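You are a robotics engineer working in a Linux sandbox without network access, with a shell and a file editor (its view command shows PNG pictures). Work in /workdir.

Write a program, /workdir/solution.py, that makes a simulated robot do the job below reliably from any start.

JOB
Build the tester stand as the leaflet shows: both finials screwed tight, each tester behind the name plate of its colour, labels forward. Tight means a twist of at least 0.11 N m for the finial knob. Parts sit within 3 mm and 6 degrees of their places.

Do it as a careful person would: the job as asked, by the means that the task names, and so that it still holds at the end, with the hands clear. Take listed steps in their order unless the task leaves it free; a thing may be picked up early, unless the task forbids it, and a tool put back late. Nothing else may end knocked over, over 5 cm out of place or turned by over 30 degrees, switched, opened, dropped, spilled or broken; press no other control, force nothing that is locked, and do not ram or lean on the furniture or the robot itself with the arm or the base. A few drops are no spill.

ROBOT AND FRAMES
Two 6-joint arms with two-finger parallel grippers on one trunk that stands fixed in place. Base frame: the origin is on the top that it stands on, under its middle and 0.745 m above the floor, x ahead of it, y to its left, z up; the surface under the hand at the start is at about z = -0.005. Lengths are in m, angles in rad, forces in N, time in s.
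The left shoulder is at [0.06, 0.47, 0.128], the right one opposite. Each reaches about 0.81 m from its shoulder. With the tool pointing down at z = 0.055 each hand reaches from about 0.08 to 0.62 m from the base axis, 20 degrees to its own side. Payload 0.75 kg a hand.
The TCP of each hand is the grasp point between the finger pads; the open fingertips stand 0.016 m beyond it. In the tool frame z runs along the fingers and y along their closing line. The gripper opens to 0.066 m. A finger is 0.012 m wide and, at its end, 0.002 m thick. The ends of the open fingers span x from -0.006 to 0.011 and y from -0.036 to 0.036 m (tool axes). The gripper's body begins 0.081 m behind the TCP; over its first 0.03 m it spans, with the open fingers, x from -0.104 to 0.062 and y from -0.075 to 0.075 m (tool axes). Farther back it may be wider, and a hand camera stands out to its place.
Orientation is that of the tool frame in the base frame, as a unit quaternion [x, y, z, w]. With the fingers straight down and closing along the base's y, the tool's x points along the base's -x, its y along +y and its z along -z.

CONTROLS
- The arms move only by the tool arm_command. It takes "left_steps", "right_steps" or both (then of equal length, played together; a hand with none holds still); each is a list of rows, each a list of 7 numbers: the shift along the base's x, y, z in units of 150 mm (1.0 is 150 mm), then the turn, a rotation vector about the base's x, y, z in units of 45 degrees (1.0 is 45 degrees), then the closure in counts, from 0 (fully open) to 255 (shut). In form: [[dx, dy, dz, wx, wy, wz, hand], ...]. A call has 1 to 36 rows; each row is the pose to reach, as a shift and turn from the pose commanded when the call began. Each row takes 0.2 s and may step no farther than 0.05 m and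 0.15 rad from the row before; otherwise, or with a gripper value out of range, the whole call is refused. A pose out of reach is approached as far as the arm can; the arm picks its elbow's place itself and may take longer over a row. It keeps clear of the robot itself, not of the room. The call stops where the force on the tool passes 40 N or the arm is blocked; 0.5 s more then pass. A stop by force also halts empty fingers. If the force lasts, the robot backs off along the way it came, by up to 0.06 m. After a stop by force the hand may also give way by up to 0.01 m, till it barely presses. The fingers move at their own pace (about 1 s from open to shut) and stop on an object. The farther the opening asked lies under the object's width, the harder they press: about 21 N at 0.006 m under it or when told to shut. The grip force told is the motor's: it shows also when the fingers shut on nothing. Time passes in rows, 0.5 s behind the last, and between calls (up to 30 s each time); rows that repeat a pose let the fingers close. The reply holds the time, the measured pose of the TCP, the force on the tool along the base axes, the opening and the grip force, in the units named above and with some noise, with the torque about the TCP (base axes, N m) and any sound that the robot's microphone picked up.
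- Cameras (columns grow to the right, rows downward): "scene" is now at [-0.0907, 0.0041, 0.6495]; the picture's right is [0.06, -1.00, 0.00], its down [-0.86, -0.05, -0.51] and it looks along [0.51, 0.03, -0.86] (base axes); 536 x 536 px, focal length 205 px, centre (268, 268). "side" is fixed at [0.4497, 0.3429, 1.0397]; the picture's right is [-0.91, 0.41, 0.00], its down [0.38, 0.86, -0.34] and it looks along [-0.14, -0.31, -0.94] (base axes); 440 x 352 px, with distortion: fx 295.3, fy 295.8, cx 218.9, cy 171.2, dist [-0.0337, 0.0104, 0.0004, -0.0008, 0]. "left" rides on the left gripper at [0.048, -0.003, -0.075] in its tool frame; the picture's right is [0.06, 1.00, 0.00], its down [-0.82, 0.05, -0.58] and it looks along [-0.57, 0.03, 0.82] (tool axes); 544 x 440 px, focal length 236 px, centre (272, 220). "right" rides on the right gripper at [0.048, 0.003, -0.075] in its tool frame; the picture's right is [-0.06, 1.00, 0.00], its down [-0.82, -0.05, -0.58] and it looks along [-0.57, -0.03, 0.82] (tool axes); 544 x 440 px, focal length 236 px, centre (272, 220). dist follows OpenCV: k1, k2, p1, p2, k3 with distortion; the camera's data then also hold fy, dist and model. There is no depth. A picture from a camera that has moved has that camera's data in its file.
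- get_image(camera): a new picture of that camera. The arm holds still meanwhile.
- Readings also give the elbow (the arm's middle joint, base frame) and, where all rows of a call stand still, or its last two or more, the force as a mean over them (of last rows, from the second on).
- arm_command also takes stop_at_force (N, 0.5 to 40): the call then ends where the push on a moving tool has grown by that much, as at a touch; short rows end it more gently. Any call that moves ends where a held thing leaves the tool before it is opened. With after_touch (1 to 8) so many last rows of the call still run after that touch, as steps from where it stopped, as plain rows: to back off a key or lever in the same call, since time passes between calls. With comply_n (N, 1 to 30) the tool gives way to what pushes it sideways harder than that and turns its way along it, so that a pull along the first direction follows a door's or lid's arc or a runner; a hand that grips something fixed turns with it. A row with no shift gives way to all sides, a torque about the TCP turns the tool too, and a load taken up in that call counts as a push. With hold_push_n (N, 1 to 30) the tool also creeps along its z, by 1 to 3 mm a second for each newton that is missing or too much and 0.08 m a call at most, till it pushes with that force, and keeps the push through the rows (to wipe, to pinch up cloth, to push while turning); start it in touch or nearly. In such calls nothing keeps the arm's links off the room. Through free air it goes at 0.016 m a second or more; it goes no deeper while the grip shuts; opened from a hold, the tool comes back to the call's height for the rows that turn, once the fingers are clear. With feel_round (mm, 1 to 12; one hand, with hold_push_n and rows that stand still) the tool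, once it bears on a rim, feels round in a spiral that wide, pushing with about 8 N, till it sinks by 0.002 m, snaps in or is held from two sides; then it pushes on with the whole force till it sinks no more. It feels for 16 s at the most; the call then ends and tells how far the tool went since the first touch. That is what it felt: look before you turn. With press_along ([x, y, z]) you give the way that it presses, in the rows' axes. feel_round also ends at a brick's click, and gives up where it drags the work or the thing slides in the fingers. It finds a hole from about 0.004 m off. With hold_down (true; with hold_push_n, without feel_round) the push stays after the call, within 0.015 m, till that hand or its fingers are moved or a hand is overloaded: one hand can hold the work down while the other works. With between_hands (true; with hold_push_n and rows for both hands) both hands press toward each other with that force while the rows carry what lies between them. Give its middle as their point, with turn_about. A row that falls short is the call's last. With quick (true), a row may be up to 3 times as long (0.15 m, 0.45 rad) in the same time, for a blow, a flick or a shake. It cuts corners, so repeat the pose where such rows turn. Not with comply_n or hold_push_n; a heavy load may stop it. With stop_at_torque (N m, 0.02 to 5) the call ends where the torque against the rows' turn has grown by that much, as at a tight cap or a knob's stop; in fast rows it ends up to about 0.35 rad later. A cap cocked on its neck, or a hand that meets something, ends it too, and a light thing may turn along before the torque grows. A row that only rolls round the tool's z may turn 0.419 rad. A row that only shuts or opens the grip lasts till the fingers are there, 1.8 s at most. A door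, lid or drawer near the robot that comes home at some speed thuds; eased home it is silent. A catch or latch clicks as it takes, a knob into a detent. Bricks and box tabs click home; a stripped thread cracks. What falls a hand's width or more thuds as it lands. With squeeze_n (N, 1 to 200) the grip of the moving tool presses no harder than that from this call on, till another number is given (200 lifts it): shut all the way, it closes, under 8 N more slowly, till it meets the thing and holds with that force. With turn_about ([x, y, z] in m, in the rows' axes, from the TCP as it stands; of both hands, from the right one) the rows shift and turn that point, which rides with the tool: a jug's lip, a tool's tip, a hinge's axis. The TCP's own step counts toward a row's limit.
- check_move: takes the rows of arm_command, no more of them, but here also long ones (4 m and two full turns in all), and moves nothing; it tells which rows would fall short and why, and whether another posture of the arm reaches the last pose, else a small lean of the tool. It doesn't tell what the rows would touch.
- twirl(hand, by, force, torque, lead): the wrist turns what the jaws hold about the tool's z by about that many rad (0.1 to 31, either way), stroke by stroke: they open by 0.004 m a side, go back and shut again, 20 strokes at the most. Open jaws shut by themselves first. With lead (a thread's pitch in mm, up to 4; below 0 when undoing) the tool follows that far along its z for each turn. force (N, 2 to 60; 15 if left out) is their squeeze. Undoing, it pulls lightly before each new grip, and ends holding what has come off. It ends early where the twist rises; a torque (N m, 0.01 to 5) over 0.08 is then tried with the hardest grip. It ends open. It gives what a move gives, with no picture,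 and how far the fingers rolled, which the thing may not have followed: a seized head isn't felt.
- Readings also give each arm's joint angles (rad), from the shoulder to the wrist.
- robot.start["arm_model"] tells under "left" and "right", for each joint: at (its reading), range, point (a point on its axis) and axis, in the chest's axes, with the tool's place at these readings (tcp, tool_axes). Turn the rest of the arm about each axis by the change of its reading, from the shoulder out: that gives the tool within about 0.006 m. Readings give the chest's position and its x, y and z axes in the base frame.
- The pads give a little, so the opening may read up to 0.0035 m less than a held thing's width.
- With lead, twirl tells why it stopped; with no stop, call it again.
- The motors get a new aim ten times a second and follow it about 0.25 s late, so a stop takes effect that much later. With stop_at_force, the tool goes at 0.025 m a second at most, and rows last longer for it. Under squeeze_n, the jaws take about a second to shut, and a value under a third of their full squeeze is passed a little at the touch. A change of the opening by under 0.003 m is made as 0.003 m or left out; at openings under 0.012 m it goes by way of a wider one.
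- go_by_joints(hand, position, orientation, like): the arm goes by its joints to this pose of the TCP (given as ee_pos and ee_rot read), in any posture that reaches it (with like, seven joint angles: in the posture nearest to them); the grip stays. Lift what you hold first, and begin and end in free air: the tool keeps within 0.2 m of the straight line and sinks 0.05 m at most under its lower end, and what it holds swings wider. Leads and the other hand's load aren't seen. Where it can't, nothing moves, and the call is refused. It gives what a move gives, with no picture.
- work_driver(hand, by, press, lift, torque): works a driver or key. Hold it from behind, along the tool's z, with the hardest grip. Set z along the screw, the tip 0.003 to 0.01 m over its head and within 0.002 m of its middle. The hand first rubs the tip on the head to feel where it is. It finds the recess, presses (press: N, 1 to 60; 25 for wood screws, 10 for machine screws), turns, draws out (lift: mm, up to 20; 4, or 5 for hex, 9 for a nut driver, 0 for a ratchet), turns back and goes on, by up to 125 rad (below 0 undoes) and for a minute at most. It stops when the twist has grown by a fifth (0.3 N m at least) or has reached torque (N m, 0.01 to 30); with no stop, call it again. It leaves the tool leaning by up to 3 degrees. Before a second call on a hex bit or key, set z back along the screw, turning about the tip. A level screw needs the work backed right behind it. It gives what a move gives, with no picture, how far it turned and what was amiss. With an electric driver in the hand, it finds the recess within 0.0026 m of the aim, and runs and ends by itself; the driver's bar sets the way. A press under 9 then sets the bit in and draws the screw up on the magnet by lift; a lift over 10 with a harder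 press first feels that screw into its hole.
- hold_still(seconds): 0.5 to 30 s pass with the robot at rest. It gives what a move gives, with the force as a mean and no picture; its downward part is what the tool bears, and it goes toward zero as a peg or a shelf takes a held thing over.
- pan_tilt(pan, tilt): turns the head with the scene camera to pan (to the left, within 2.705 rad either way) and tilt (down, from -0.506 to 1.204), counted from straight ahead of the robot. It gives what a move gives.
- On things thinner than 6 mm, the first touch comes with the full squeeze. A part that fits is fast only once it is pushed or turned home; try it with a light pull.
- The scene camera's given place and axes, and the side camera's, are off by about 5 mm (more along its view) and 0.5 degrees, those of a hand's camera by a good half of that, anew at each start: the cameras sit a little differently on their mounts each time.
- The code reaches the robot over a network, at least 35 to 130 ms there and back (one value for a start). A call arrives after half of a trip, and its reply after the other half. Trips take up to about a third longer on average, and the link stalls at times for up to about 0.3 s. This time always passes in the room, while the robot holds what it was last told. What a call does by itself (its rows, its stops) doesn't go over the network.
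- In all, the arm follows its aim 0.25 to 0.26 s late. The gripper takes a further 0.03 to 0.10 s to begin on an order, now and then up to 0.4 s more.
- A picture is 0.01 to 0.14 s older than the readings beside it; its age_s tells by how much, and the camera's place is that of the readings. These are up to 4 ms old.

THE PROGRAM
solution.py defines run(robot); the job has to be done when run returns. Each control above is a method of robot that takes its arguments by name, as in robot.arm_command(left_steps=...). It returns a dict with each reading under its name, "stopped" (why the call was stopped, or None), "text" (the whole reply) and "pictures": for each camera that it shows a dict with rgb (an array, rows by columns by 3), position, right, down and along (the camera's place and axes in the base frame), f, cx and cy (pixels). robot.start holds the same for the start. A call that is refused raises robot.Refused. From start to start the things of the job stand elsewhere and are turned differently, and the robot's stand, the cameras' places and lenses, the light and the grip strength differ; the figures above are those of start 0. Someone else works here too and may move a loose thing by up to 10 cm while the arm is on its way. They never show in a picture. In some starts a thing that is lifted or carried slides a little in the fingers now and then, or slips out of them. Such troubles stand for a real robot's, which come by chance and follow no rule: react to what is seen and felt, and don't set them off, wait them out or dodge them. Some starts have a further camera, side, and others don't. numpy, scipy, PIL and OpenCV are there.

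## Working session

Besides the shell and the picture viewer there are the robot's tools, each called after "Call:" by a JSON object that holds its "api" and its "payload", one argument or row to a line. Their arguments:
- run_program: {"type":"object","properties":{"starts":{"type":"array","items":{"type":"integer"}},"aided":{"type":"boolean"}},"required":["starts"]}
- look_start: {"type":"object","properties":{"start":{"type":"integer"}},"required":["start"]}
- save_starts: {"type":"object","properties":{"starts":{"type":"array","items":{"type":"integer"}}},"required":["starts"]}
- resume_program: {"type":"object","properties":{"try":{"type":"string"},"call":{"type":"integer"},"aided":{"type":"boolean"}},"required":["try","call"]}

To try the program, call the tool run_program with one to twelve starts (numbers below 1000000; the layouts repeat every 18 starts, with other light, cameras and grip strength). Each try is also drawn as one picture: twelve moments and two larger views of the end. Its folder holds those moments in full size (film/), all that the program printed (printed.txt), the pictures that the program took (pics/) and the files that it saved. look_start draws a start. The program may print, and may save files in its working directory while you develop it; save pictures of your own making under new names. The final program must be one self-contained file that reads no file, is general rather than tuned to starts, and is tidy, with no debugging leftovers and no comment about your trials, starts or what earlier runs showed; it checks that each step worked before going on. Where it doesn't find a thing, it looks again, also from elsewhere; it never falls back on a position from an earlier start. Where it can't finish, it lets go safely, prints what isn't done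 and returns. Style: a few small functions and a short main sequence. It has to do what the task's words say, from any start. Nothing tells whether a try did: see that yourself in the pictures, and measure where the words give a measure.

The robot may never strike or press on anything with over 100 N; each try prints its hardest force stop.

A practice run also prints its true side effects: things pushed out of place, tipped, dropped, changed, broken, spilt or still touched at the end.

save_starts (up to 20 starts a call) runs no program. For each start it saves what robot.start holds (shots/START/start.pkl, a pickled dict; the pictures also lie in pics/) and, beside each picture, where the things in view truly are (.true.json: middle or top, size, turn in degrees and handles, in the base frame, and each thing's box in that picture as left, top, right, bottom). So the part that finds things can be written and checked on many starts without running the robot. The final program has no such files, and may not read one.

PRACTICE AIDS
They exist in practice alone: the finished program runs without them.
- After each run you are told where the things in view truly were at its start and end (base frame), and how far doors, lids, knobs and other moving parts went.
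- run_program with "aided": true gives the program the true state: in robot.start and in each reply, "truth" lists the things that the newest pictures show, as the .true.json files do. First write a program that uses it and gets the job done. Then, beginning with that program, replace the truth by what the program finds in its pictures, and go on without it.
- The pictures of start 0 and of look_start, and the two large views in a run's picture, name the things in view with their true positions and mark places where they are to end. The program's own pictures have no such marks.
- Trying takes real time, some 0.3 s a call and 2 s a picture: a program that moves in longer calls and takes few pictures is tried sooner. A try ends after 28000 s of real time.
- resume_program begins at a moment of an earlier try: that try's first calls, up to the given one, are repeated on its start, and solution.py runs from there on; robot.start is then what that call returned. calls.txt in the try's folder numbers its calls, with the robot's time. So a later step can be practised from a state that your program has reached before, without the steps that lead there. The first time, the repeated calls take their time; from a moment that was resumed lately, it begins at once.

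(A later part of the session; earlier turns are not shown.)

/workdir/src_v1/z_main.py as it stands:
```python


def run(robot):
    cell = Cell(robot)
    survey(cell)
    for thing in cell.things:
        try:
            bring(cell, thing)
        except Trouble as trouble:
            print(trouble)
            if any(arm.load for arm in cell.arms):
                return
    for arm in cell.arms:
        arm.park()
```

```bash
cd /workdir && ls && wc -l src/*.py dev.py smoke.py && cat build.sh
```

```text
__pycache__
build.sh
cal1.pkl
dev.py
ed.py
kin.py
lay.py
lg.sh
lib0.py
meas.py
meas2.py
meas3.py
meas4.py
meas5.py
meas6.py
mont.py
montage.py
o1.txt
o2.txt
pics
resume.py
runs
shots
smoke.py
solution.py
src
src_v1
src_v22
start0
t1.py
t10.py
t11.py
t12.py
t13.py
t14.py
t15.py
t16.py
t17.py
t18.py
t19.py
t2.py
t20.py
t21.py
t22.py
t23.py
t24.py
t25.py
t26.py
t27.py
t28.py
t29.py
t3.py
t30.py
t31.py
t32.py
t4.py
t5.py
t6.py
t7.py
t8.py
t9.py
tools.py
twirl.txt
v
x_ctl.py
x_noise.py
x_noise2.py
x_screw.py
  162 src/a_geometry.py
   50 src/b_parts.py
  176 src/c_vision.py
   61 src/d_kinematics.py
  205 src/e_arm.py
  103 src/f_cell.py
  206 src/g_finding.py
  144 src/h_survey.py
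  176 src/i_planning.py
  285 src/j_handling.py
   45 src/z_main.py
   82 dev.py
   55 smoke.py
 1750 total
#!/bin/bash
# build.sh        -> practice build (with logging);  build.sh final -> clean build (drops lines ending in "# LOG")
cd /workdir
if [ "$1" = final ]; then cat src/*.py | grep -v '# LOG$' > solution.py; else cat src/*.py $1 dev.py > solution.py; fi
python3 -m py_compile solution.py
```

```bash
cd /workdir && cat src/a_geometry.py src/b_parts.py
```

```text
"""Builds the counter tester stand of the leaflet with two arms.

Lengths are in mm and poses are 4 x 4 matrices in the base frame. Things are located by fitting
their outlines to the pictures; the arms are calibrated in the same way against the plinth.
"""
from collections import namedtuple
from contextlib import suppress
from itertools import product

import cv2
import numpy as np
from numpy.linalg import inv, norm
from scipy.optimize import least_squares
from scipy.spatial import ConvexHull
from scipy.spatial.distance import cdist
from scipy.spatial.transform import Rotation

RNG = np.random.default_rng(0)
DEG = np.pi / 180


class Trouble(Exception):
    """A step did not work out."""


# ---------------------------------------------------------------- poses

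def twist(v):
    """The pose with the shift v[:3] and the rotation vector v[3:]."""
    pose = np.eye(4)
    pose[:3, :3] = cv2.Rodrigues(np.array(v[3:], float))[0]
    pose[:3, 3] = v[:3]
    return pose


def untwist(pose):
    return np.r_[pose[:3, 3], Rotation.from_matrix(pose[:3, :3]).as_rotvec()]


def shift(x=0., y=0., z=0.):
    return twist([x, y, z, 0, 0, 0])


def turn(x=0., y=0., z=0.):
    """A turn about one axis, in degrees."""
    return twist([0, 0, 0, x * DEG, y * DEG, z * DEG])


def apply(pose, points):
    return np.asarray(points) @ pose[:3, :3].T + pose[:3, 3]


def difference(to, start):
    """Shift and rotation vector from one pose to another, in base axes."""
    return np.r_[to[:3, 3] - start[:3, 3], untwist(to @ inv(start))[3:]]


def moved(pose, by):
    """The pose after a shift and a turn about its own origin, in base axes."""
    result = twist(by) @ pose
    result[:3, 3] = pose[:3, 3] + by[:3]
    return result


def heading(pose):
    return np.arctan2(pose[1, 0], pose[0, 0]) / DEG


def level(pose, height):
    """The pose stood upright at this height."""
    return shift(*pose[:2, 3], height) @ turn(z=heading(pose))


def is_upright(pose):
    return pose[2, 2] > 0.95


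def unit(v):
    return v / (norm(v, axis=-1, keepdims=True) + 1e-12)


def spread(mm, degrees):
    """How far a pose may be off along and about its three axes."""
    return np.r_[np.broadcast_to(mm, 3), np.broadcast_to(degrees, 3) * DEG] + 1e-5


# ---------------------------------------------------------------- shapes

def box(x, y, z):
    """Corners of a box; each side is given as a range or as a size about zero."""
    return np.array(list(product(*[s if np.ndim(s) else (-s / 2, s / 2) for s in (x, y, z)])), float)


def circle(x, y, z, radius, count=24):
    a = np.arange(count) * 2 * np.pi / count
    return np.c_[x + radius * np.cos(a), y + radius * np.sin(a), np.full(count, z)]


def rectangle(x, y, z, length, width):
    return np.array([(-1, -1, 0), (1, -1, 0), (1, 1, 0), (-1, 1, 0)]) * [length / 2, width / 2, 0] + [x, y, z]


def lathe(*profile):
    return np.vstack([circle(0, 0, z, radius) for radius, z in profile])


def dark_patch(loop, normal=(0, 0, 1)):
    """Edges of a dark patch on a face; the loop runs anticlockwise as seen from outside."""
    return [(a, b, normal, normal) for a, b in zip(loop, np.roll(loop, -1, axis=0))]


class Shape:
    """Convex pieces, marks on them and inner points (`core`) at which the thing's colour shows.

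    An edge is two ends and the normals of its two faces.
    """

    def __init__(self, pieces, core=None, marks=(), sunk=0.):
        edges, self.planes, self.core, self.sunk = [], [], core, sunk
        for points in pieces:
            hull = ConvexHull(points)
            self.planes.append(np.unique(hull.equations.round(4), axis=0))
            normals = hull.equations[:, :3]
            for (face, corner), other in np.ndenumerate(hull.neighbors):
                if face < other and normals[face] @ normals[other] < 0.9999:
                    a, b = points[np.delete(hull.simplices[face], corner)]
                    edges.append((a, b, normals[face], normals[other]))
        self.edges = np.array(edges + list(marks), float)
        self.is_mark = np.arange(len(self.edges)) >= len(edges)
        self.is_sharp = (self.edges[:, 2] * self.edges[:, 3]).sum(1) < 0.3
        points = np.vstack([*pieces] + [np.linspace(a, b, 2 + int(norm(b - a) / 4)) for a, b, *_ in edges])
        self.points = points[np.unique(points // 5, axis=0, return_index=True)[1]]
        self.middle = (points.min(0) + points.max(0)) / 2
        self.radius = norm(points - self.middle, axis=1).max()

    def distance(self, points):
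        """Distance of points from the shape (less than the true one off a corner), negative inside."""
        return np.min([(points @ p[:, :3].T + p[:, 3]).max(1) for p in self.planes], axis=0)

    def hides(self, eye, points, swell):
        """Which points the shape, swollen by so much, hides from the eye."""
        hidden = np.zeros(len(points), bool)
        rays = points - eye
        along = np.clip(rays @ (self.middle - eye) / (rays * rays).sum(1), 0, 1)
        near = norm(eye + rays * along[:, None] - self.middle, axis=1) < self.radius + swell
        for planes in self.planes if near.any() else ():
            rate = rays[near] @ planes[:, :3].T + 1e-9
            meet = (swell - planes[:, :3] @ eye - planes[:, 3]) / rate
            enter, leave = np.where(rate < 0, meet, 0).max(1), np.where(rate > 0, meet, 1).min(1)
            hidden[near] |= enter < leave
        return hidden



def clearance(solids, others, enough):
    """The least gap between two lists of (shape, pose), or `enough` if it is wider."""
    for (a, at), (b, bt) in product(solids, others):
        if norm(at[:3, :3] @ a.middle + at[:3, 3] - bt[:3, :3] @ b.middle - bt[:3, 3]) < a.radius + b.radius + enough:
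            pose = inv(bt) @ at
            if b.distance(apply(pose, [a.middle]))[0] < a.radius + enough:
                enough = min(enough, b.distance(apply(pose, a.points)).min(), a.distance(apply(inv(pose), b.points)).min())
    return enough


# ---------------------------------------------------------------- the parts and the robot's body
# A part's origin is the middle of its foot; its x runs to the right and its front faces -y.

HUES = {"amber": 38, "pink": 335, "green": 112, "blue": 208, "purple": 260}
GOLD, BRASS, WALNUT, BLACK = 43, 40, 20, None
POCKET_DEPTH, SOCKET_DEPTH, GROOVE_DEPTH, SLOT_DEPTH, WELL_DEPTH, STUD_LENGTH = 7, 26, 73, 10, 15, 8
CHAMFER = 1.25


def openings(top, wells, rectangles):
    loops = [circle(x, y, -CHAMFER, 15.6) for x, y in wells]
    loops += [rectangle(x, y, -CHAMFER, *size) for x, y, *size in rectangles]
    return [edge for loop in loops for edge in dark_patch(loop + top)]


PLINTH_OPENINGS = openings((0, 0, 32), [(x, -37) for x in (-75, 0, 75)], [
    *[(x, -72, 41.1, 3.5) for x in (-75, 0, 75)], *[(x, 70, 18.4, 22.4) for x in (-112, 112)], (0, 25, 190.8, 56.8)])
RISER_OPENINGS = [(x, 8) for x in (-64, 0, 64)], [(x, -19.5, 41.1, 3.5) for x in (-64, 64)]
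PLINTH = Shape([box(260, 176, (0, 32))], marks=PLINTH_OPENINGS, sunk=CHAMFER)
RISER = Shape([box(190, 56, (0, 36))], box(100, 20, (10, 30)), openings((0, 0, 36), *RISER_OPENINGS), CHAMFER)
PLINTH_AND_RISER = Shape([box(260, 176, (0, 32)), box(190, (-3, 53), (25, 61))], sunk=CHAMFER,
                         marks=PLINTH_OPENINGS + openings((0, 25, 61), *RISER_OPENINGS))
POST = Shape([box(18, 22, (0, 189)), lathe((2, 189), (2, 197))], box(8, 12, (90, 170)), marks=[
    edge for side in (turn(y=90), turn(z=180) @ turn(y=90))
    for edge in dark_patch(apply(side, rectangle(-152.5, 0, 9, 73, 4)), side[:3, 2])])
HEADER = Shape([box(214, 3, (0, 72))], box(190, 0, (20, 66)))
PLATE = Shape([box(40, 3, (0, 28))], box(33, 0, (14, 25)))
FINIAL = Shape([lathe((11.9, 0), (11.9, 13), (10.25, 16.2), (6.5, 19), (2, 20))], circle(0, 0, 10, 6, 6),
               marks=dark_patch(circle(0, 0, 0, 3, 12)[::-1], (0, 0, -1)))
TESTER = Shape([lathe((15, 0), (15, 60.5), (8, 66)), lathe((9, 66), (9, 77)), lathe((5.9, 77), (5.9, 88))],
               box(14, 14, (12, 56)))
CUP = Shape([lathe((15, 0), (15, 54.5)), lathe((10, 54.5), (10, 94))], box(12, 12, (8, 25)))
ROUND = (FINIAL, TESTER, CUP)
LABEL_SPAN = 70  # degrees from the middle of a tester's label to its edges
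MATS = {"left": Shape([box(239, 271, (0, 14))]), "right": Shape([box(238, 260, (0, 14))])}
LEAFLET = Shape([apply(turn(x=-30), box(420, 2, (0, 297)))])
TABLE = Shape([box(1216, 792, (-2, 0))])
WALLS = Shape([box((615, 700), 900, (0, 900)), box((-700, -630), 900, (0, 900)), box(1400, (400, 500), (0, 900))])
UNEXPLORED = Shape([box((120, 620), (-400, 400), (0, 200)), box((300, 620), (-560, 0), (0, 200)), box((530, 800), 900, (0, 280))])
POLE = Shape([lathe((50, -20), (50, 55)), np.vstack([circle(15, 0, 40, 28), circle(-110, 0, 650, 28)])])

FINGER = Shape([np.array([(7.7, 0, 16), (7.7, 2, 16), (-3.5, 0, 12), (-3.5, 2, 12), (13, 0, -10), (-10, 0, -12), (-22, 5, -58),
                          (-24, 24, -54), (22, 8, -67), (27, 31, -52), *box(44, (8, 28), (-81, -80))])])
PALM = Shape([box(48, 150, (-104, -81)), box((-104, -20), 46, (-138, -88)), box((20, 62), 26, (-102, -68)),
              box(56, 68, (-215, -100))])
LOWER_LINK = Shape([box((-320, 25), 64, 56)])
UPPER_LINK = Shape([np.vstack([lathe((28, 100), (28, 320)), box((40, 85), 90, (275, 325))])])
ARM_BASE = Shape([box((-200, 104), 208, (-20, 20)), lathe((90, 20), (90, 90), (60, 160))])
```

```bash
cd /workdir && cat src/i_planning.py src/z_main.py
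```

```text
# ---------------------------------------------------------------- choosing a grip

SYMMETRY = {FINIAL: 1, CUP: 1, POST: 180}  # degrees
Move = namedtuple("Move", "risk arm grip spot")


class Grip:
    """The tool's pose on a part. Grips of one kind are the same but for the part's symmetry."""

    def __init__(self, shape, point, azimuth, tilt, width, cost, beyond=0):
        self.pose = shift(*point) @ pointing(azimuth, tilt) @ shift(z=-beyond)
        self.tilt, self.width, self.cost = tilt, width, cost
        self.kind = (point, tilt, width, azimuth % SYMMETRY.get(shape, 360))


def grips(shape, points, azimuths, tilts, width, cost=0., beyond=0):
    """Grips at the given points; the first point and the first tilt are the best."""
    found = [Grip(shape, point, azimuth, tilt, width, cost + 2 * points.index(point) + abs(tilt - tilts[0]) / 8, beyond)
             for point, azimuth, tilt in product(points, azimuths, tilts)]
    return [grip for grip in found if PALM.distance(apply(inv(grip.pose), shape.points)).min() > 8]


ACROSS, ALONG, ALL_ROUND = (0, 180), (90, 270), range(0, 360, 15)
FACING_LABEL_EDGE = [90 + side * angle for side in (1, -1) for angle in (30, 45, 60, 75, 90)]
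GRIPS = {
    PLINTH: grips(PLINTH, [(0, -12.5, 28)], ACROSS, [-10], 18, beyond=14),
    RISER: grips(RISER, [(0, 0, 27), (0, 0, 37)], ACROSS, [0, 20, -20, 35], 56)
    + grips(RISER, [(0, -17.8, 40)], ACROSS, [0, 15, -20], 20.4, cost=8),
    POST: grips(POST, [(0, 0, 150), (0, 0, 172)], ACROSS, [15, 0, 30, 40, 50, 65, -20, -35, -50], 22)
    + grips(POST, [(0, 0, 150), (0, 0, 172)], ALONG, [15, 0, 30, 50, 65, -30], 18, cost=2),
    HEADER: grips(HEADER, [(0, 0, 62), (-35, 0, 62), (-70, 0, 62), (35, 0, 62)], ACROSS, [0, 15, 30, -15, -30], 3),
    PLATE: grips(PLATE, [(0, 0, 22)], ALONG, [15, 0, 30, -15, -30], 40, beyond=8)
    + grips(PLATE, [(0, 0, 22)], ACROSS, [0, 20, 35, -20], 3, cost=8, beyond=8),
    FINIAL: grips(FINIAL, [(0, 0, 10), (0, 0, 13)], ALL_ROUND[::2], [0, 25, -25, 50, -40], 24, beyond=9)
    + grips(FINIAL, [(0, 0, 8)], ALL_ROUND[::2], [180, 140, 230, 160, 205], 24, beyond=9)
    + grips(FINIAL, [(0, 0, 8)], ACROSS, [90], 24, beyond=9),
    TESTER: grips(TESTER, [(0, 0, 46)], FACING_LABEL_EDGE, [25, 10, 40, 0, 55, 70], 30, beyond=5)
    + grips(TESTER, [(0, 0, 73)], FACING_LABEL_EDGE, [15, 5, 30], 18, cost=3, beyond=11),
    CUP: grips(CUP, [(0, 0, 42)], ALL_ROUND, [25, 10, 40, 55, 70, -5, -20, -35, -50], 30, beyond=5)
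    + grips(CUP, [(0, 0, 30)], ACROSS, [90, 115, 135], 30, beyond=5) + grips(CUP, [(0, 0, 30)], ACROSS, [-90, -115], 30, beyond=5)}
LIFT, RELAY_RISK = 28, 0.15


def way_out(tool):
    return unit(UP - tool[:3, 2])


def backed_off(tool, by=55):
    return shift(*by * way_out(tool)) @ tool


def risk(cell, arm, thing, grip, spot):
    """How cramped it is for the arm to take the thing from a spot or leave it there; infinite if it can't."""
    tool = spot.pose @ grip.pose
    if tool[2, 2] > -0.3 or abs(tool[2, 1]) > 0.2:
        return np.inf
    stands = [arm.links.joints_for(at, 0) for at in (shift(z=8) @ tool, backed_off(tool), shift(z=spot.depth + LIFT) @ tool)]
    if not all(arm.links.allows(q, margin) for q, margin in zip(stands, (0.1, 0.05, 0.05))):
        return np.inf
    others, width, room = cell.solids(thing), min(grip.width + 14, OPEN), 16
    if cell.gap(hand_solids(tool, width), others, 1) < 1:
        return np.inf
    for q, opening in zip(stands, (width, OPEN, grip.width)):
        room = cell.gap(arm.solids(q, opening), others, room)
    at_ease = sum(arm.links.allows(q, margin) for q in stands for margin in (0.13, 0.2))
    crowded = 20 - clearance(hand_solids(tool, width), cell.body, 20)
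    failures = sum(side is arm and norm(difference(tool, failed)[3:]) < 0.4 for side, failed in thing.failed_grips)
    return np.exp((grip.cost + 2 * crowded + 8 * failures - room - at_ease) / 6) if room > 4 else np.inf


def ways(cell, thing, spot, wanted=None):
    """The best move at a spot for each (arm, kind of grip), or for those wanted."""
    best, screwing = {}, spot.holder in cell.posts
    for arm, grip in product(cell.arms, GRIPS[thing.shape]):
        if (wanted is None or (arm, grip.kind) in wanted) and not (screwing and grip.tilt):
            value = risk(cell, arm, thing, grip, spot)
            if value < best.get((arm, grip.kind), [np.inf])[0]:
                best[arm, grip.kind] = Move(value, arm, grip, spot)
    return best


def free_places(cell, thing):
    """The roomiest places on the table that suit the right hand, both hands, and the left hand."""
    places = grid((220, 440), 10) + (260, 0, cell.table)
    room = np.min([shape.distance(apply(inv(pose), places + 8 * UP)) for shape, pose in cell.solids(thing)], axis=0)
    left, right = (abs(norm((places - arm.links.shoulder)[:, :2], axis=1) - 310) for arm in cell.arms)
    for strain in [right] * 3 + [np.maximum(left, right)] * 2 + [left]:
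        best = places[np.argmax(np.minimum(room, 70) + 3 * np.minimum(room, 30) - strain / 4)]
        room[norm(places - best, axis=1) < 60] = -99
        yield best


def resting_spots(cell, thing):
    """Free spots at which a thing can be put down, to be taken anew or by the other hand."""
    on_table = [(place, None) for place in free_places(cell, thing)]
    on_plinth = [(apply(cell.plinth.pose, (x, -30, 32)), cell.plinth) for x in (-110, -37.5, 37.5, 110)]
    upright = [turn(z=angle) for angle in range(0, SYMMETRY.get(thing.shape, 360), 60)]
    choices = list(product(on_table + on_plinth * (thing.shape in (*ROUND, POST)), upright))
    if not is_upright(thing.pose):
        choices += product(on_table, attitudes(thing.shape, 45)[1])
    spots = [Spot(shift(*at) @ resting(thing.shape, pose), 0, holder) for (at, holder), pose in choices]
    if thing.shape is TESTER and is_upright(thing.pose):
        spots += [Spot(thing.pose @ pose, thing.sunk, thing.holder) for pose in upright[1:]]
    if thing.shape in (PLATE, HEADER):
        spots = [other.seat for other in cell.plates if other.shape is thing.shape]
    for spot in spots:
        floor = apply(spot.pose, thing.shape.points)[:, 2].min() + spot.depth + 3
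        higher = [(shape, pose) for shape, pose in cell.solids(thing) if apply(pose, shape.points)[:, 2].max() > floor]
        if clearance([(thing.shape, spot.pose)], higher, 10) >= 10:
            yield spot


def plan(cell, thing, goal):
    """The next move towards the goal: straight there or, where that is cramped, by way of resting spots."""
    def best(moves):
        return min([(move.risk + onward[key].risk, i) for i, (key, move) in enumerate(moves.items()) if key in onward],
                   default=(np.inf, 0))

    taking, onward = ways(cell, thing, thing.spot), ways(cell, thing, goal)
    log("plan", thing.name, len(taking), len(onward), round(best(taking)[0], 2))  # LOG
    if best(taking)[0] > 3 * RELAY_RISK and taking and thing.shape is not PLINTH:
        for moves in [ways(cell, thing, spot) for spot in resting_spots(cell, thing)] * 2:
            rest = best(moves)[0] + RELAY_RISK
            for key, move in moves.items():
                if move.risk + rest < onward.get(key, [np.inf])[0]:
                    onward[key] = move._replace(risk=move.risk + rest)
    value, index = best(taking)
    if value == np.inf:
        raise Trouble(f"no hand can bring the {thing.name} to its place")
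    key, (_, arm, grip, _) = list(taking.items())[index]
    spot = onward[key].spot
    log("move", arm.side, key[1], round(taking[key].risk, 2), round(value, 2), spot.pose[:3, 3], spot.pose[2, 2].round(1))  # LOG
    return Move(value, arm, grip, spot._replace(pose=spot.pose @ onward[key].grip.pose @ inv(grip.pose)))


def waiting_spot(cell, finial):
    """Where a finial has to stand for a hand to take it once the posts are up; None if it can stay."""
    def later_risk(spot):
        return min([move.risk + screwing[key].risk for key, move in ways(cell, finial, spot, screwing).items()] + [99])

    risk_now = min([move.risk for move in ways(cell, finial, finial.spot).values()] + [99])
    now = {part: part.pose for part in (cell.riser, *cell.posts, cell.header)}
    for part in now:
        part.pose = part.seat.pose
    screwing = ways(cell, finial, finial.seat)
    best = min((spot for spot in resting_spots(cell, finial) if is_upright(spot.pose)), key=later_risk)
    gain = later_risk(finial.spot) - later_risk(best)
    for part in now:
        part.pose = now[part]
    return best if gain > risk_now + 3 * RELAY_RISK else None


def plinth_slide(cell):
    """The free slide and turn of the plinth that best brings its posts within reach; None if none is worth it."""
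    def strain(by):
        tops = apply(moved(start, by), [post.at for post in cell.posts])[:, :2]
        reach = cdist(tops, [arm.links.shoulder[:2] for arm in cell.arms])
        too_near = max(0, 165 - cdist(tops, [(-40, 0)]).min())
        off_middle = abs(start[:2, 3] + by[:2] - (225, 0)).sum()
        too_far = max(425, *reach.min(1), reach[:, 0].min()) - 425
        return too_far * (1 + too_far / 30) + 4 * too_near + 0.5 * off_middle + 0.3 * abs(by[5]) / DEG

    def room(by):
        plinth = [(PLINTH, moved(start, by))]
        return min(clearance(plinth, others, 8), clearance(plinth, [solid for solid in others if solid[0] in ROUND], 24) / 3)

    start, others, stay = cell.plinth.pose, cell.solids(cell.plinth), np.zeros(6)
    slides = [np.r_[by, 0, 0, angle * DEG] for by, angle in product(grid((96, 80), 4) * [2, 1, 1], range(-90, 91, 6))]
    least, worth = min(room(stay) - 1, 7), 0.8 * strain(stay) - 12
    for value, by in sorted(zip(map(strain, slides), slides), key=lambda entry: entry[0]):
        if value < worth and room(by) >= 8 and all(room(by * share) >= least for share in np.linspace(0.9, 0.1, 9)):
            log("plinth slide", by / spread(1, 1), round(value), round(worth))  # LOG
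            return by
    return None


# ---------------------------------------------------------------- the job

def persist(cell, step, thing):
    """Does a step; after a trouble it looks at everything afresh and tries again."""
    for attempt in range(5):
        try:
            clear_hands(cell)
            if attempt:
                take_stock(cell)
            return step(cell, thing)
        except Trouble as trouble:
            print(f"Trouble: {trouble}.")
    raise Trouble(f"the {thing.name} could not be put in its place")


def build(cell):
    survey(cell)
    if any(thing.pose is None for thing in cell.things):
        take_stock(cell)
    persist(cell, draw_near, cell.plinth)
    for finial in cell.finials:
        with suppress(Trouble):
            persist(cell, bring, finial)
    for _ in range(3):
        for thing in cell.things[1:]:
            persist(cell, bring, thing)
        take_stock(cell)
        if all(thing.is_done for thing in cell.things[1:]):
            return
    raise Trouble("some parts do not stay in their places")


def run(robot):
    cell = Cell(robot)
    try:
        build(cell)
        print("The stand is built.")
    except Trouble as trouble:
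        with suppress(Trouble):
            clear_hands(cell)
            for arm in cell.arms:
                arm.park()
        print(f"Giving up: {trouble}. Not done: {', '.join(t.name for t in cell.things[1:] if not t.is_done)}.")
```

```bash
cd /workdir && cat src/j_handling.py
```

```text
# ---------------------------------------------------------------- picking and placing

PECKS = [(0, 0), (0, 0), *circle(0, 0, 0, 1.5, 6)[[0, 3, 1, 4, 2, 5], :2]]
TOUCH_FORCE, SEATING_TORQUE, FINIAL_TORQUE = 9, 0.06, 0.2
STROKE = 2.8  # rad to either side of the last joint's zero
FINIAL_FOOT = 22  # how far a finial's foot stands beyond the tool point as it is screwed
IN_HAND = spread([1.5, 0.8, 1.5], [0.8, 2, 0.5])


def look(cell, eyes, thing, holder):
    """Pictures from these arms' cameras, by which what bears the thing is located anew."""
    views = [arm.photograph() for arm in eyes]
    if holder:
        seen = [track(cell, cell.plinth, views[:1], spread([2, 2, 0.5], [0, 0, 0.5]))] + [align(cell, view) for view in views[1:]]
        if holder is cell.riser:
            seen.append(track(cell, holder, views, spread([1, 1, 0], 0)))
        for post in cell.posts:
            if holder is post or thing is cell.header:
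                seen.append(track(cell, post, views, spread([0.7, 0.7, 0], [1, 1, 0])))
        if len(eyes) > 1 and not any(seen):
            raise Trouble(f"the {holder.name} is not where it was")
    return views


def check_resting(cell, eyes, thing):
    """Locates a thing finely from where the hands are; it counts as lost if it isn't there."""
    views = look(cell, eyes, thing, thing.holder)
    if thing is cell.plinth:
        if not track(cell, thing, views, spread([5, 5, 1], [0, 0, 2])):
            raise Trouble("the plinth is not where it was")
    elif not confirm(cell, thing, [thing.pose], views, thing.sunk):
        cell.lose(thing, thing.pose)
        raise Trouble(f"the {thing.name} is not where it should be")
    if thing.shape is TESTER and is_upright(thing.pose):
        thing.pose = thing.pose @ read_label(cell, thing, thing.pose, views)
    log("SEEN", thing, thing.pose)  # LOG


def squared(grip, shape):
    """A held thing's pose in the tool, set flat against the pads."""
    across = unit(grip[1, :3] * [1, 1, 0]) if shape in ROUND else grip[1, :3].round()
    grip = twist([0, 0, 0, *np.cross(grip[:3, :3] @ across, [0, 1, 0])]) @ grip
    return shift(y=-grip[1, 3] * (abs(grip[1, 3]) < 10)) @ grip


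def check_held(cell, eyes, holder):
    """Locates the thing that the first arm holds and what it is to go on, in the same pictures."""
    arm, shape = eyes[0], eyes[0].load.shape
    views, tool = look(cell, eyes, arm.load, holder), arm.pose
    slack = IN_HAND * np.repeat([1, 0.01 if shape is FINIAL else 1], 3)
    firm, slid = (Fit(shape, tool @ squared(arm.grip, shape), views, slack * wider, cell.solids(), tool)
                  for wider in (1, [4, 1, 4, 2, 5, 3]))
    fit = slid if slid.quality > firm.quality + 0.06 else firm
    if fit.quality < 0.3:
        raise Trouble(f"the {arm.load.name} has shifted in the fingers")
    arm.grip = inv(tool) @ fit.pose @ turn(z=heading(inv(fit.pose) @ tool @ arm.grip) * (shape in ROUND))
    if shape is TESTER:
        arm.grip = arm.grip @ read_label(cell, arm.load, tool @ arm.grip, views)
    log("HELD", arm.load, tool @ arm.grip)  # LOG


def grasp(cell, arm, thing, grip):
    """Closes the hand on a thing, unless a close look shows that it needs another grip."""
    arm.other.park()
    arm.opening, planned = OPEN, thing.pose
    arm.travel(arm.links.joints_for(backed_off(planned @ grip.pose)))
    check_resting(cell, [arm], thing)
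    if (abs(difference(thing.pose, planned)) > spread(6, 8)).any():
        return False
    tool = thing.pose @ grip.pose
    arm.opening = min(grip.width + 16, OPEN)
    arm.approach(tool, way=way_out(tool), within=1.2)
    log("at grip", difference(arm.pose, tool) / spread(1, 1))  # LOG
    if norm(difference(arm.pose, tool)[:3]) > 5:
        raise Trouble(f"the hand does not get to the {thing.name}")
    arm.set_fingers(0)
    log("gripped", thing.name, round(arm.width, 1), difference(arm.pose, tool) / spread(1, 1))  # LOG
    if not max(grip.width - 5, 0.7) < arm.width < grip.width + 3:
        raise Trouble(f"the fingers missed the {thing.name}")
    arm.load, arm.grip = thing, shift(y=-(inv(arm.pose) @ tool)[1, 3]) @ inv(arm.pose) @ thing.pose
    return True


def sink(arm, most, step=5):
    """Lowers the hand till it, or what it holds, bears on something."""
    start = arm.pose
    for depth in np.arange(step, most + step, step):
        arm.slide(shift(z=-depth) @ start, step=5)
        log("   sink", depth, difference(arm.pose, start)[:3].round(1), arm.cell.readings[arm.side + "_contact_force"])  # LOG
        if (arm.pose - start)[2, 3] + depth > 2.5 and arm.cell.readings[arm.side + "_contact_force"][2] > TOUCH_FORCE:
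            break
    arm.follow([arm.q])


def bring_observer(arm, goal, depth):
    """Has the other hand's camera watch the place where the held thing goes in, if it can."""
    foot = arm.load.shape.points[arm.load.shape.points[:, 2] == 0]
    seated = goal @ inv(arm.grip)
    room = [solid for tool in (arm.pose, seated, backed_off(seated)) for solid in arm.solids(arm.links.joints_for(tool))]
    if arm.load.shape is FINIAL:
        room += [(PALM, seated @ turn(z=angle)) for angle in range(0, 360, 45)]
    try:
        points = apply(shift(z=depth + 15) @ goal, foot)
        arm.other.look_at([*points, *np.minimum(points, [np.inf, np.inf, 80])], 280 + goal[2, 3] / 4, 25 * arm.other.sign, 35, avoid=room)
        return [arm.other]
    except Trouble:
        return []


def between_posts(cell, goal):
    """The header card's pose between the tops of the posts, which have play in their sockets."""
    left, right = (apply(post.pose, (0, 0, 180))[:2] for post in cell.posts)
    return shift(*(left + right) / 2, goal[2, 3]) @ turn(z=np.arctan2(*(right - left)[::-1]) / DEG)


def insert(cell, arm, spot):
    """Carries the held thing to a spot and lowers it, again and again till the cameras show it in."""
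    thing, (goal, depth, holder) = arm.load, spot
    foot = thing.shape.points[thing.shape.points[:, 2] == 0]
    on_holder = inv(holder.pose) @ goal if holder else None

    def sighted_goal():
        check_held(cell, eyes, holder)
        pose = holder.pose @ on_holder if holder else spot.pose
        return between_posts(cell, pose) if holder and thing is cell.header else pose

    arm.travel(arm.links.joints_for(shift(z=depth + LIFT) @ goal @ inv(arm.grip)))
    eyes = [arm] + (bring_observer(arm, goal, depth) if holder and depth else [])
    for peck in PECKS:
        tool = shift(*peck) @ sighted_goal() @ inv(arm.grip)
        if cell.gap(hand_solids(tool, arm.width), cell.solids(), 0) < -3:
            raise Trouble(f"the {thing.name} sits too far askew in the fingers")
        arm.approach(shift(z=depth + 3.5) @ tool, arm.grip[:3, 3], within=0.6 if depth else 2)
        log("hover", difference(arm.pose @ arm.grip, tool @ arm.grip) / spread(1, 1))  # LOG
        sink(arm, depth + 16, 5 if depth < 30 else 7)
        goal = sighted_goal()
        off = apply(arm.pose @ arm.grip, foot) - apply(goal, foot)
        aside, above = norm(off[:, :2].mean(0)), off[:, 2].max()
        log("down", thing.name, "aside %.1f above %.1f" % (aside, above), difference(arm.pose @ arm.grip, goal) / spread(1, 1))  # LOG
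        if not depth or aside < 4 and above < min(1.5 + depth / 2, 8):
            cell.move(thing, goal)
            thing.sunk, thing.holder = depth, holder
            return eyes
        arm.slide(shift(z=depth + LIFT - above) @ arm.pose, step=8)
    raise Trouble(f"the {thing.name} does not go in")


def over_stud(arm, post, height):
    """The tool, wound back for a stroke, when the foot of its finial is so high over a post at this pose."""
    tool = shift(*apply(post, (0, 0, 189 + height + FINIAL_FOOT))) @ pointing(0, 0)
    return tool @ turn(z=(-STROKE - arm.links.joints_for(tool)[5]) / DEG)


def start_thread(cell, arm, post):
    """Turns the held finial on a post's stud till the post follows a light pull to the side."""
    finial = arm.load
    arm.travel(arm.links.joints_for(over_stud(arm, post.pose, STUD_LENGTH + LIFT)))
    eyes = [arm] + bring_observer(arm, over_stud(arm, post.pose, 0) @ arm.grip, STUD_LENGTH)
    for peck in PECKS:
        check_held(cell, eyes, post)
        tool = shift(*peck) @ over_stud(arm, post.pose, STUD_LENGTH - FINIAL_FOOT) @ shift(*-arm.grip[:3, 3])
        arm.approach(shift(z=3.5) @ tool, arm.grip[:3, 3])
        log("hover", difference(arm.pose, tool) / spread(1, 1), arm.grip[:3, 3])  # LOG
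        finial.pose, finial.sunk, finial.holder = finial.seat
        arm.slide(shift(z=-8) @ arm.pose, step=3)
        arm.roll(STROKE)
        turned = tool @ turn(z=2 * STROKE / DEG)
        for aside in (0, -8):
            arm.slide(shift(*6 * UP + aside * cell.plinth.pose[:3, 1]) @ turned, step=3)
        look(cell, eyes, finial, post)
        log("pulled", apply(inv(post.pose) @ arm.pose, arm.grip[:3, 3]), difference(arm.pose, turned)[:3], cell.readings[arm.side + "_contact_force"])  # LOG
        if norm(apply(inv(post.pose) @ arm.pose, arm.grip[:3, 3])[:2]) < 3:
            arm.slide(turned, step=3)
            return eyes
        arm.roll(-STROKE)
        arm.slide(shift(z=16) @ tool, step=5)
        finial.sunk, finial.holder = 0, None
    raise Trouble(f"the {finial.name} does not catch its thread")


def screw_tight(cell, arm):
    """Runs a finial down stroke by stroke, till it withstands the short turns that begin a stroke."""
    def twist_after(angle):
        arm.roll(angle - STROKE)
        log("   twist", angle, cell.readings[arm.side + "_ft_torque"][2])  # LOG
        return cell.readings[arm.side + "_ft_torque"][2]

    finial, friction = arm.load, []
    for _ in range(14):
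        arm.set_fingers(42)
        friction.append(abs(twist_after(0)))
        arm.slide(over_stud(arm, finial.holder.seat.pose, 10))
        arm.approach(over_stud(arm, finial.holder.seat.pose, 0), within=1.2)
        arm.set_fingers(0)
        if arm.width < 15:
            raise Trouble(f"the {finial.name} has come off")
        if any(twist_after(angle) > np.mean(friction) + FINIAL_TORQUE for angle in (0.1, 0.15, 0.2, 0.26)):
            finial.is_tight = True
            return
        arm.roll(STROKE, stop_at_torque=SEATING_TORQUE)
        log("stroke", round(arm.q[5], 2), cell.readings[arm.side + "_ft_torque"][2], apply(inv(finial.pose), arm.pose[:3, 3]), round(arm.width, 1))  # LOG
    raise Trouble(f"the {finial.name} does not get tight")


def let_go(arm):
    """Opens a little and backs away."""
    arm.load = None
    arm.set_fingers(min(arm.width + 16, OPEN))
    arm.slide(backed_off(arm.pose), step=10, rest=0)
    arm.set_fingers(OPEN)
    arm.trim()


def transfer(cell, thing, move):
    """Takes a thing to the move's spot or, if it doesn't go in there, back to where it was."""
    arm, origin, eyes = move.arm, thing.spot, [move.arm]
    if thing.holder not in cell.posts:
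        thing.sunk, thing.holder, thing.is_tight = 0, None, False
        arm.slide(shift(z=origin.depth + LIFT + 4) @ arm.pose, step=6)
        arm.trim()
        try:
            eyes = start_thread(cell, arm, thing.base) if move.spot.holder in cell.posts else insert(cell, arm, move.spot)
        except Trouble:
            if arm.width > 0.7 and not thing.sunk:
                arm.other.park()
                insert(cell, arm, origin)
                let_go(arm)
            raise
    if thing.holder in cell.posts:
        screw_tight(cell, arm)
    let_go(arm)
    check_resting(cell, eyes, thing)


def bring(cell, thing):
    """Gets a thing into its place, in as many moves as that takes."""
    for _ in range(8):
        log("STATE", cell, thing)  # LOG
        if thing.pose is None:
            raise Trouble(f"the {thing.name} is not to be found")
        goal = waiting_spot(cell, thing) if thing.shape is FINIAL and not thing.base.is_done else thing.seat
        if thing.is_done or goal is None:
            return
        move = plan(cell, thing, goal)
        thing.failed_grips.append((move.arm, thing.pose @ move.grip.pose))
        if grasp(cell, move.arm, thing, move.grip):
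            transfer(cell, thing, move)
        thing.failed_grips.pop()
    raise Trouble(f"the {thing.name} does not come right")


def draw_near(cell, plinth):
    """Slides the plinth, which is too heavy to carry, to where both hands can work on it."""
    for _ in range(4):
        by = plinth_slide(cell)
        if by is None:
            return
        _, arm, grip, (goal, *_) = plan(cell, plinth, Spot(moved(plinth.pose, by), 0, None))
        if grasp(cell, arm, plinth, grip):
            lag, steps = np.zeros(6), 2 + int(max(abs(by) / spread(35, 12)))
            for share in [*np.linspace(1, 0, steps)[1:], 0]:
                wanted = moved(goal, -by * share)
                arm.slide(shift(z=3) @ moved(wanted, lag) @ inv(arm.grip), step=6)
                plinth.pose = level(arm.pose @ arm.grip, cell.table)
                if track(cell, plinth, [arm.photograph()], spread(4, [2, 2, 4])):
                    plinth.pose = level(plinth.pose, cell.table)
                    arm.grip = arm.grip @ inv(level(arm.pose @ arm.grip, cell.table)) @ plinth.pose
                lag = np.clip(lag + 0.7 * difference(wanted, plinth.pose), -spread(12, 4), spread(12, 4))
                log("slid", difference(plinth.pose, wanted) / spread(1, 1), difference(arm.pose @ arm.grip, plinth.pose)[2].round(1), round(arm.width, 1), cell.readings[arm.side + "_contact_force"])  # LOG
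            arm.slide(plinth.pose @ inv(arm.grip), step=6)
            let_go(arm)
            check_resting(cell, [arm], plinth)


def clear_hands(cell):
    """Sets down whatever is still held, and notes what was dropped."""
    for arm in cell.arms:
        if arm.load not in (None, cell.plinth):
            if arm.width > 0.7 and not arm.load.sunk:
                sink(arm, arm.pose[2, 3], 8)
            cell.lose(arm.load, arm.pose)
        if arm.opening < OPEN:
            let_go(arm)
```

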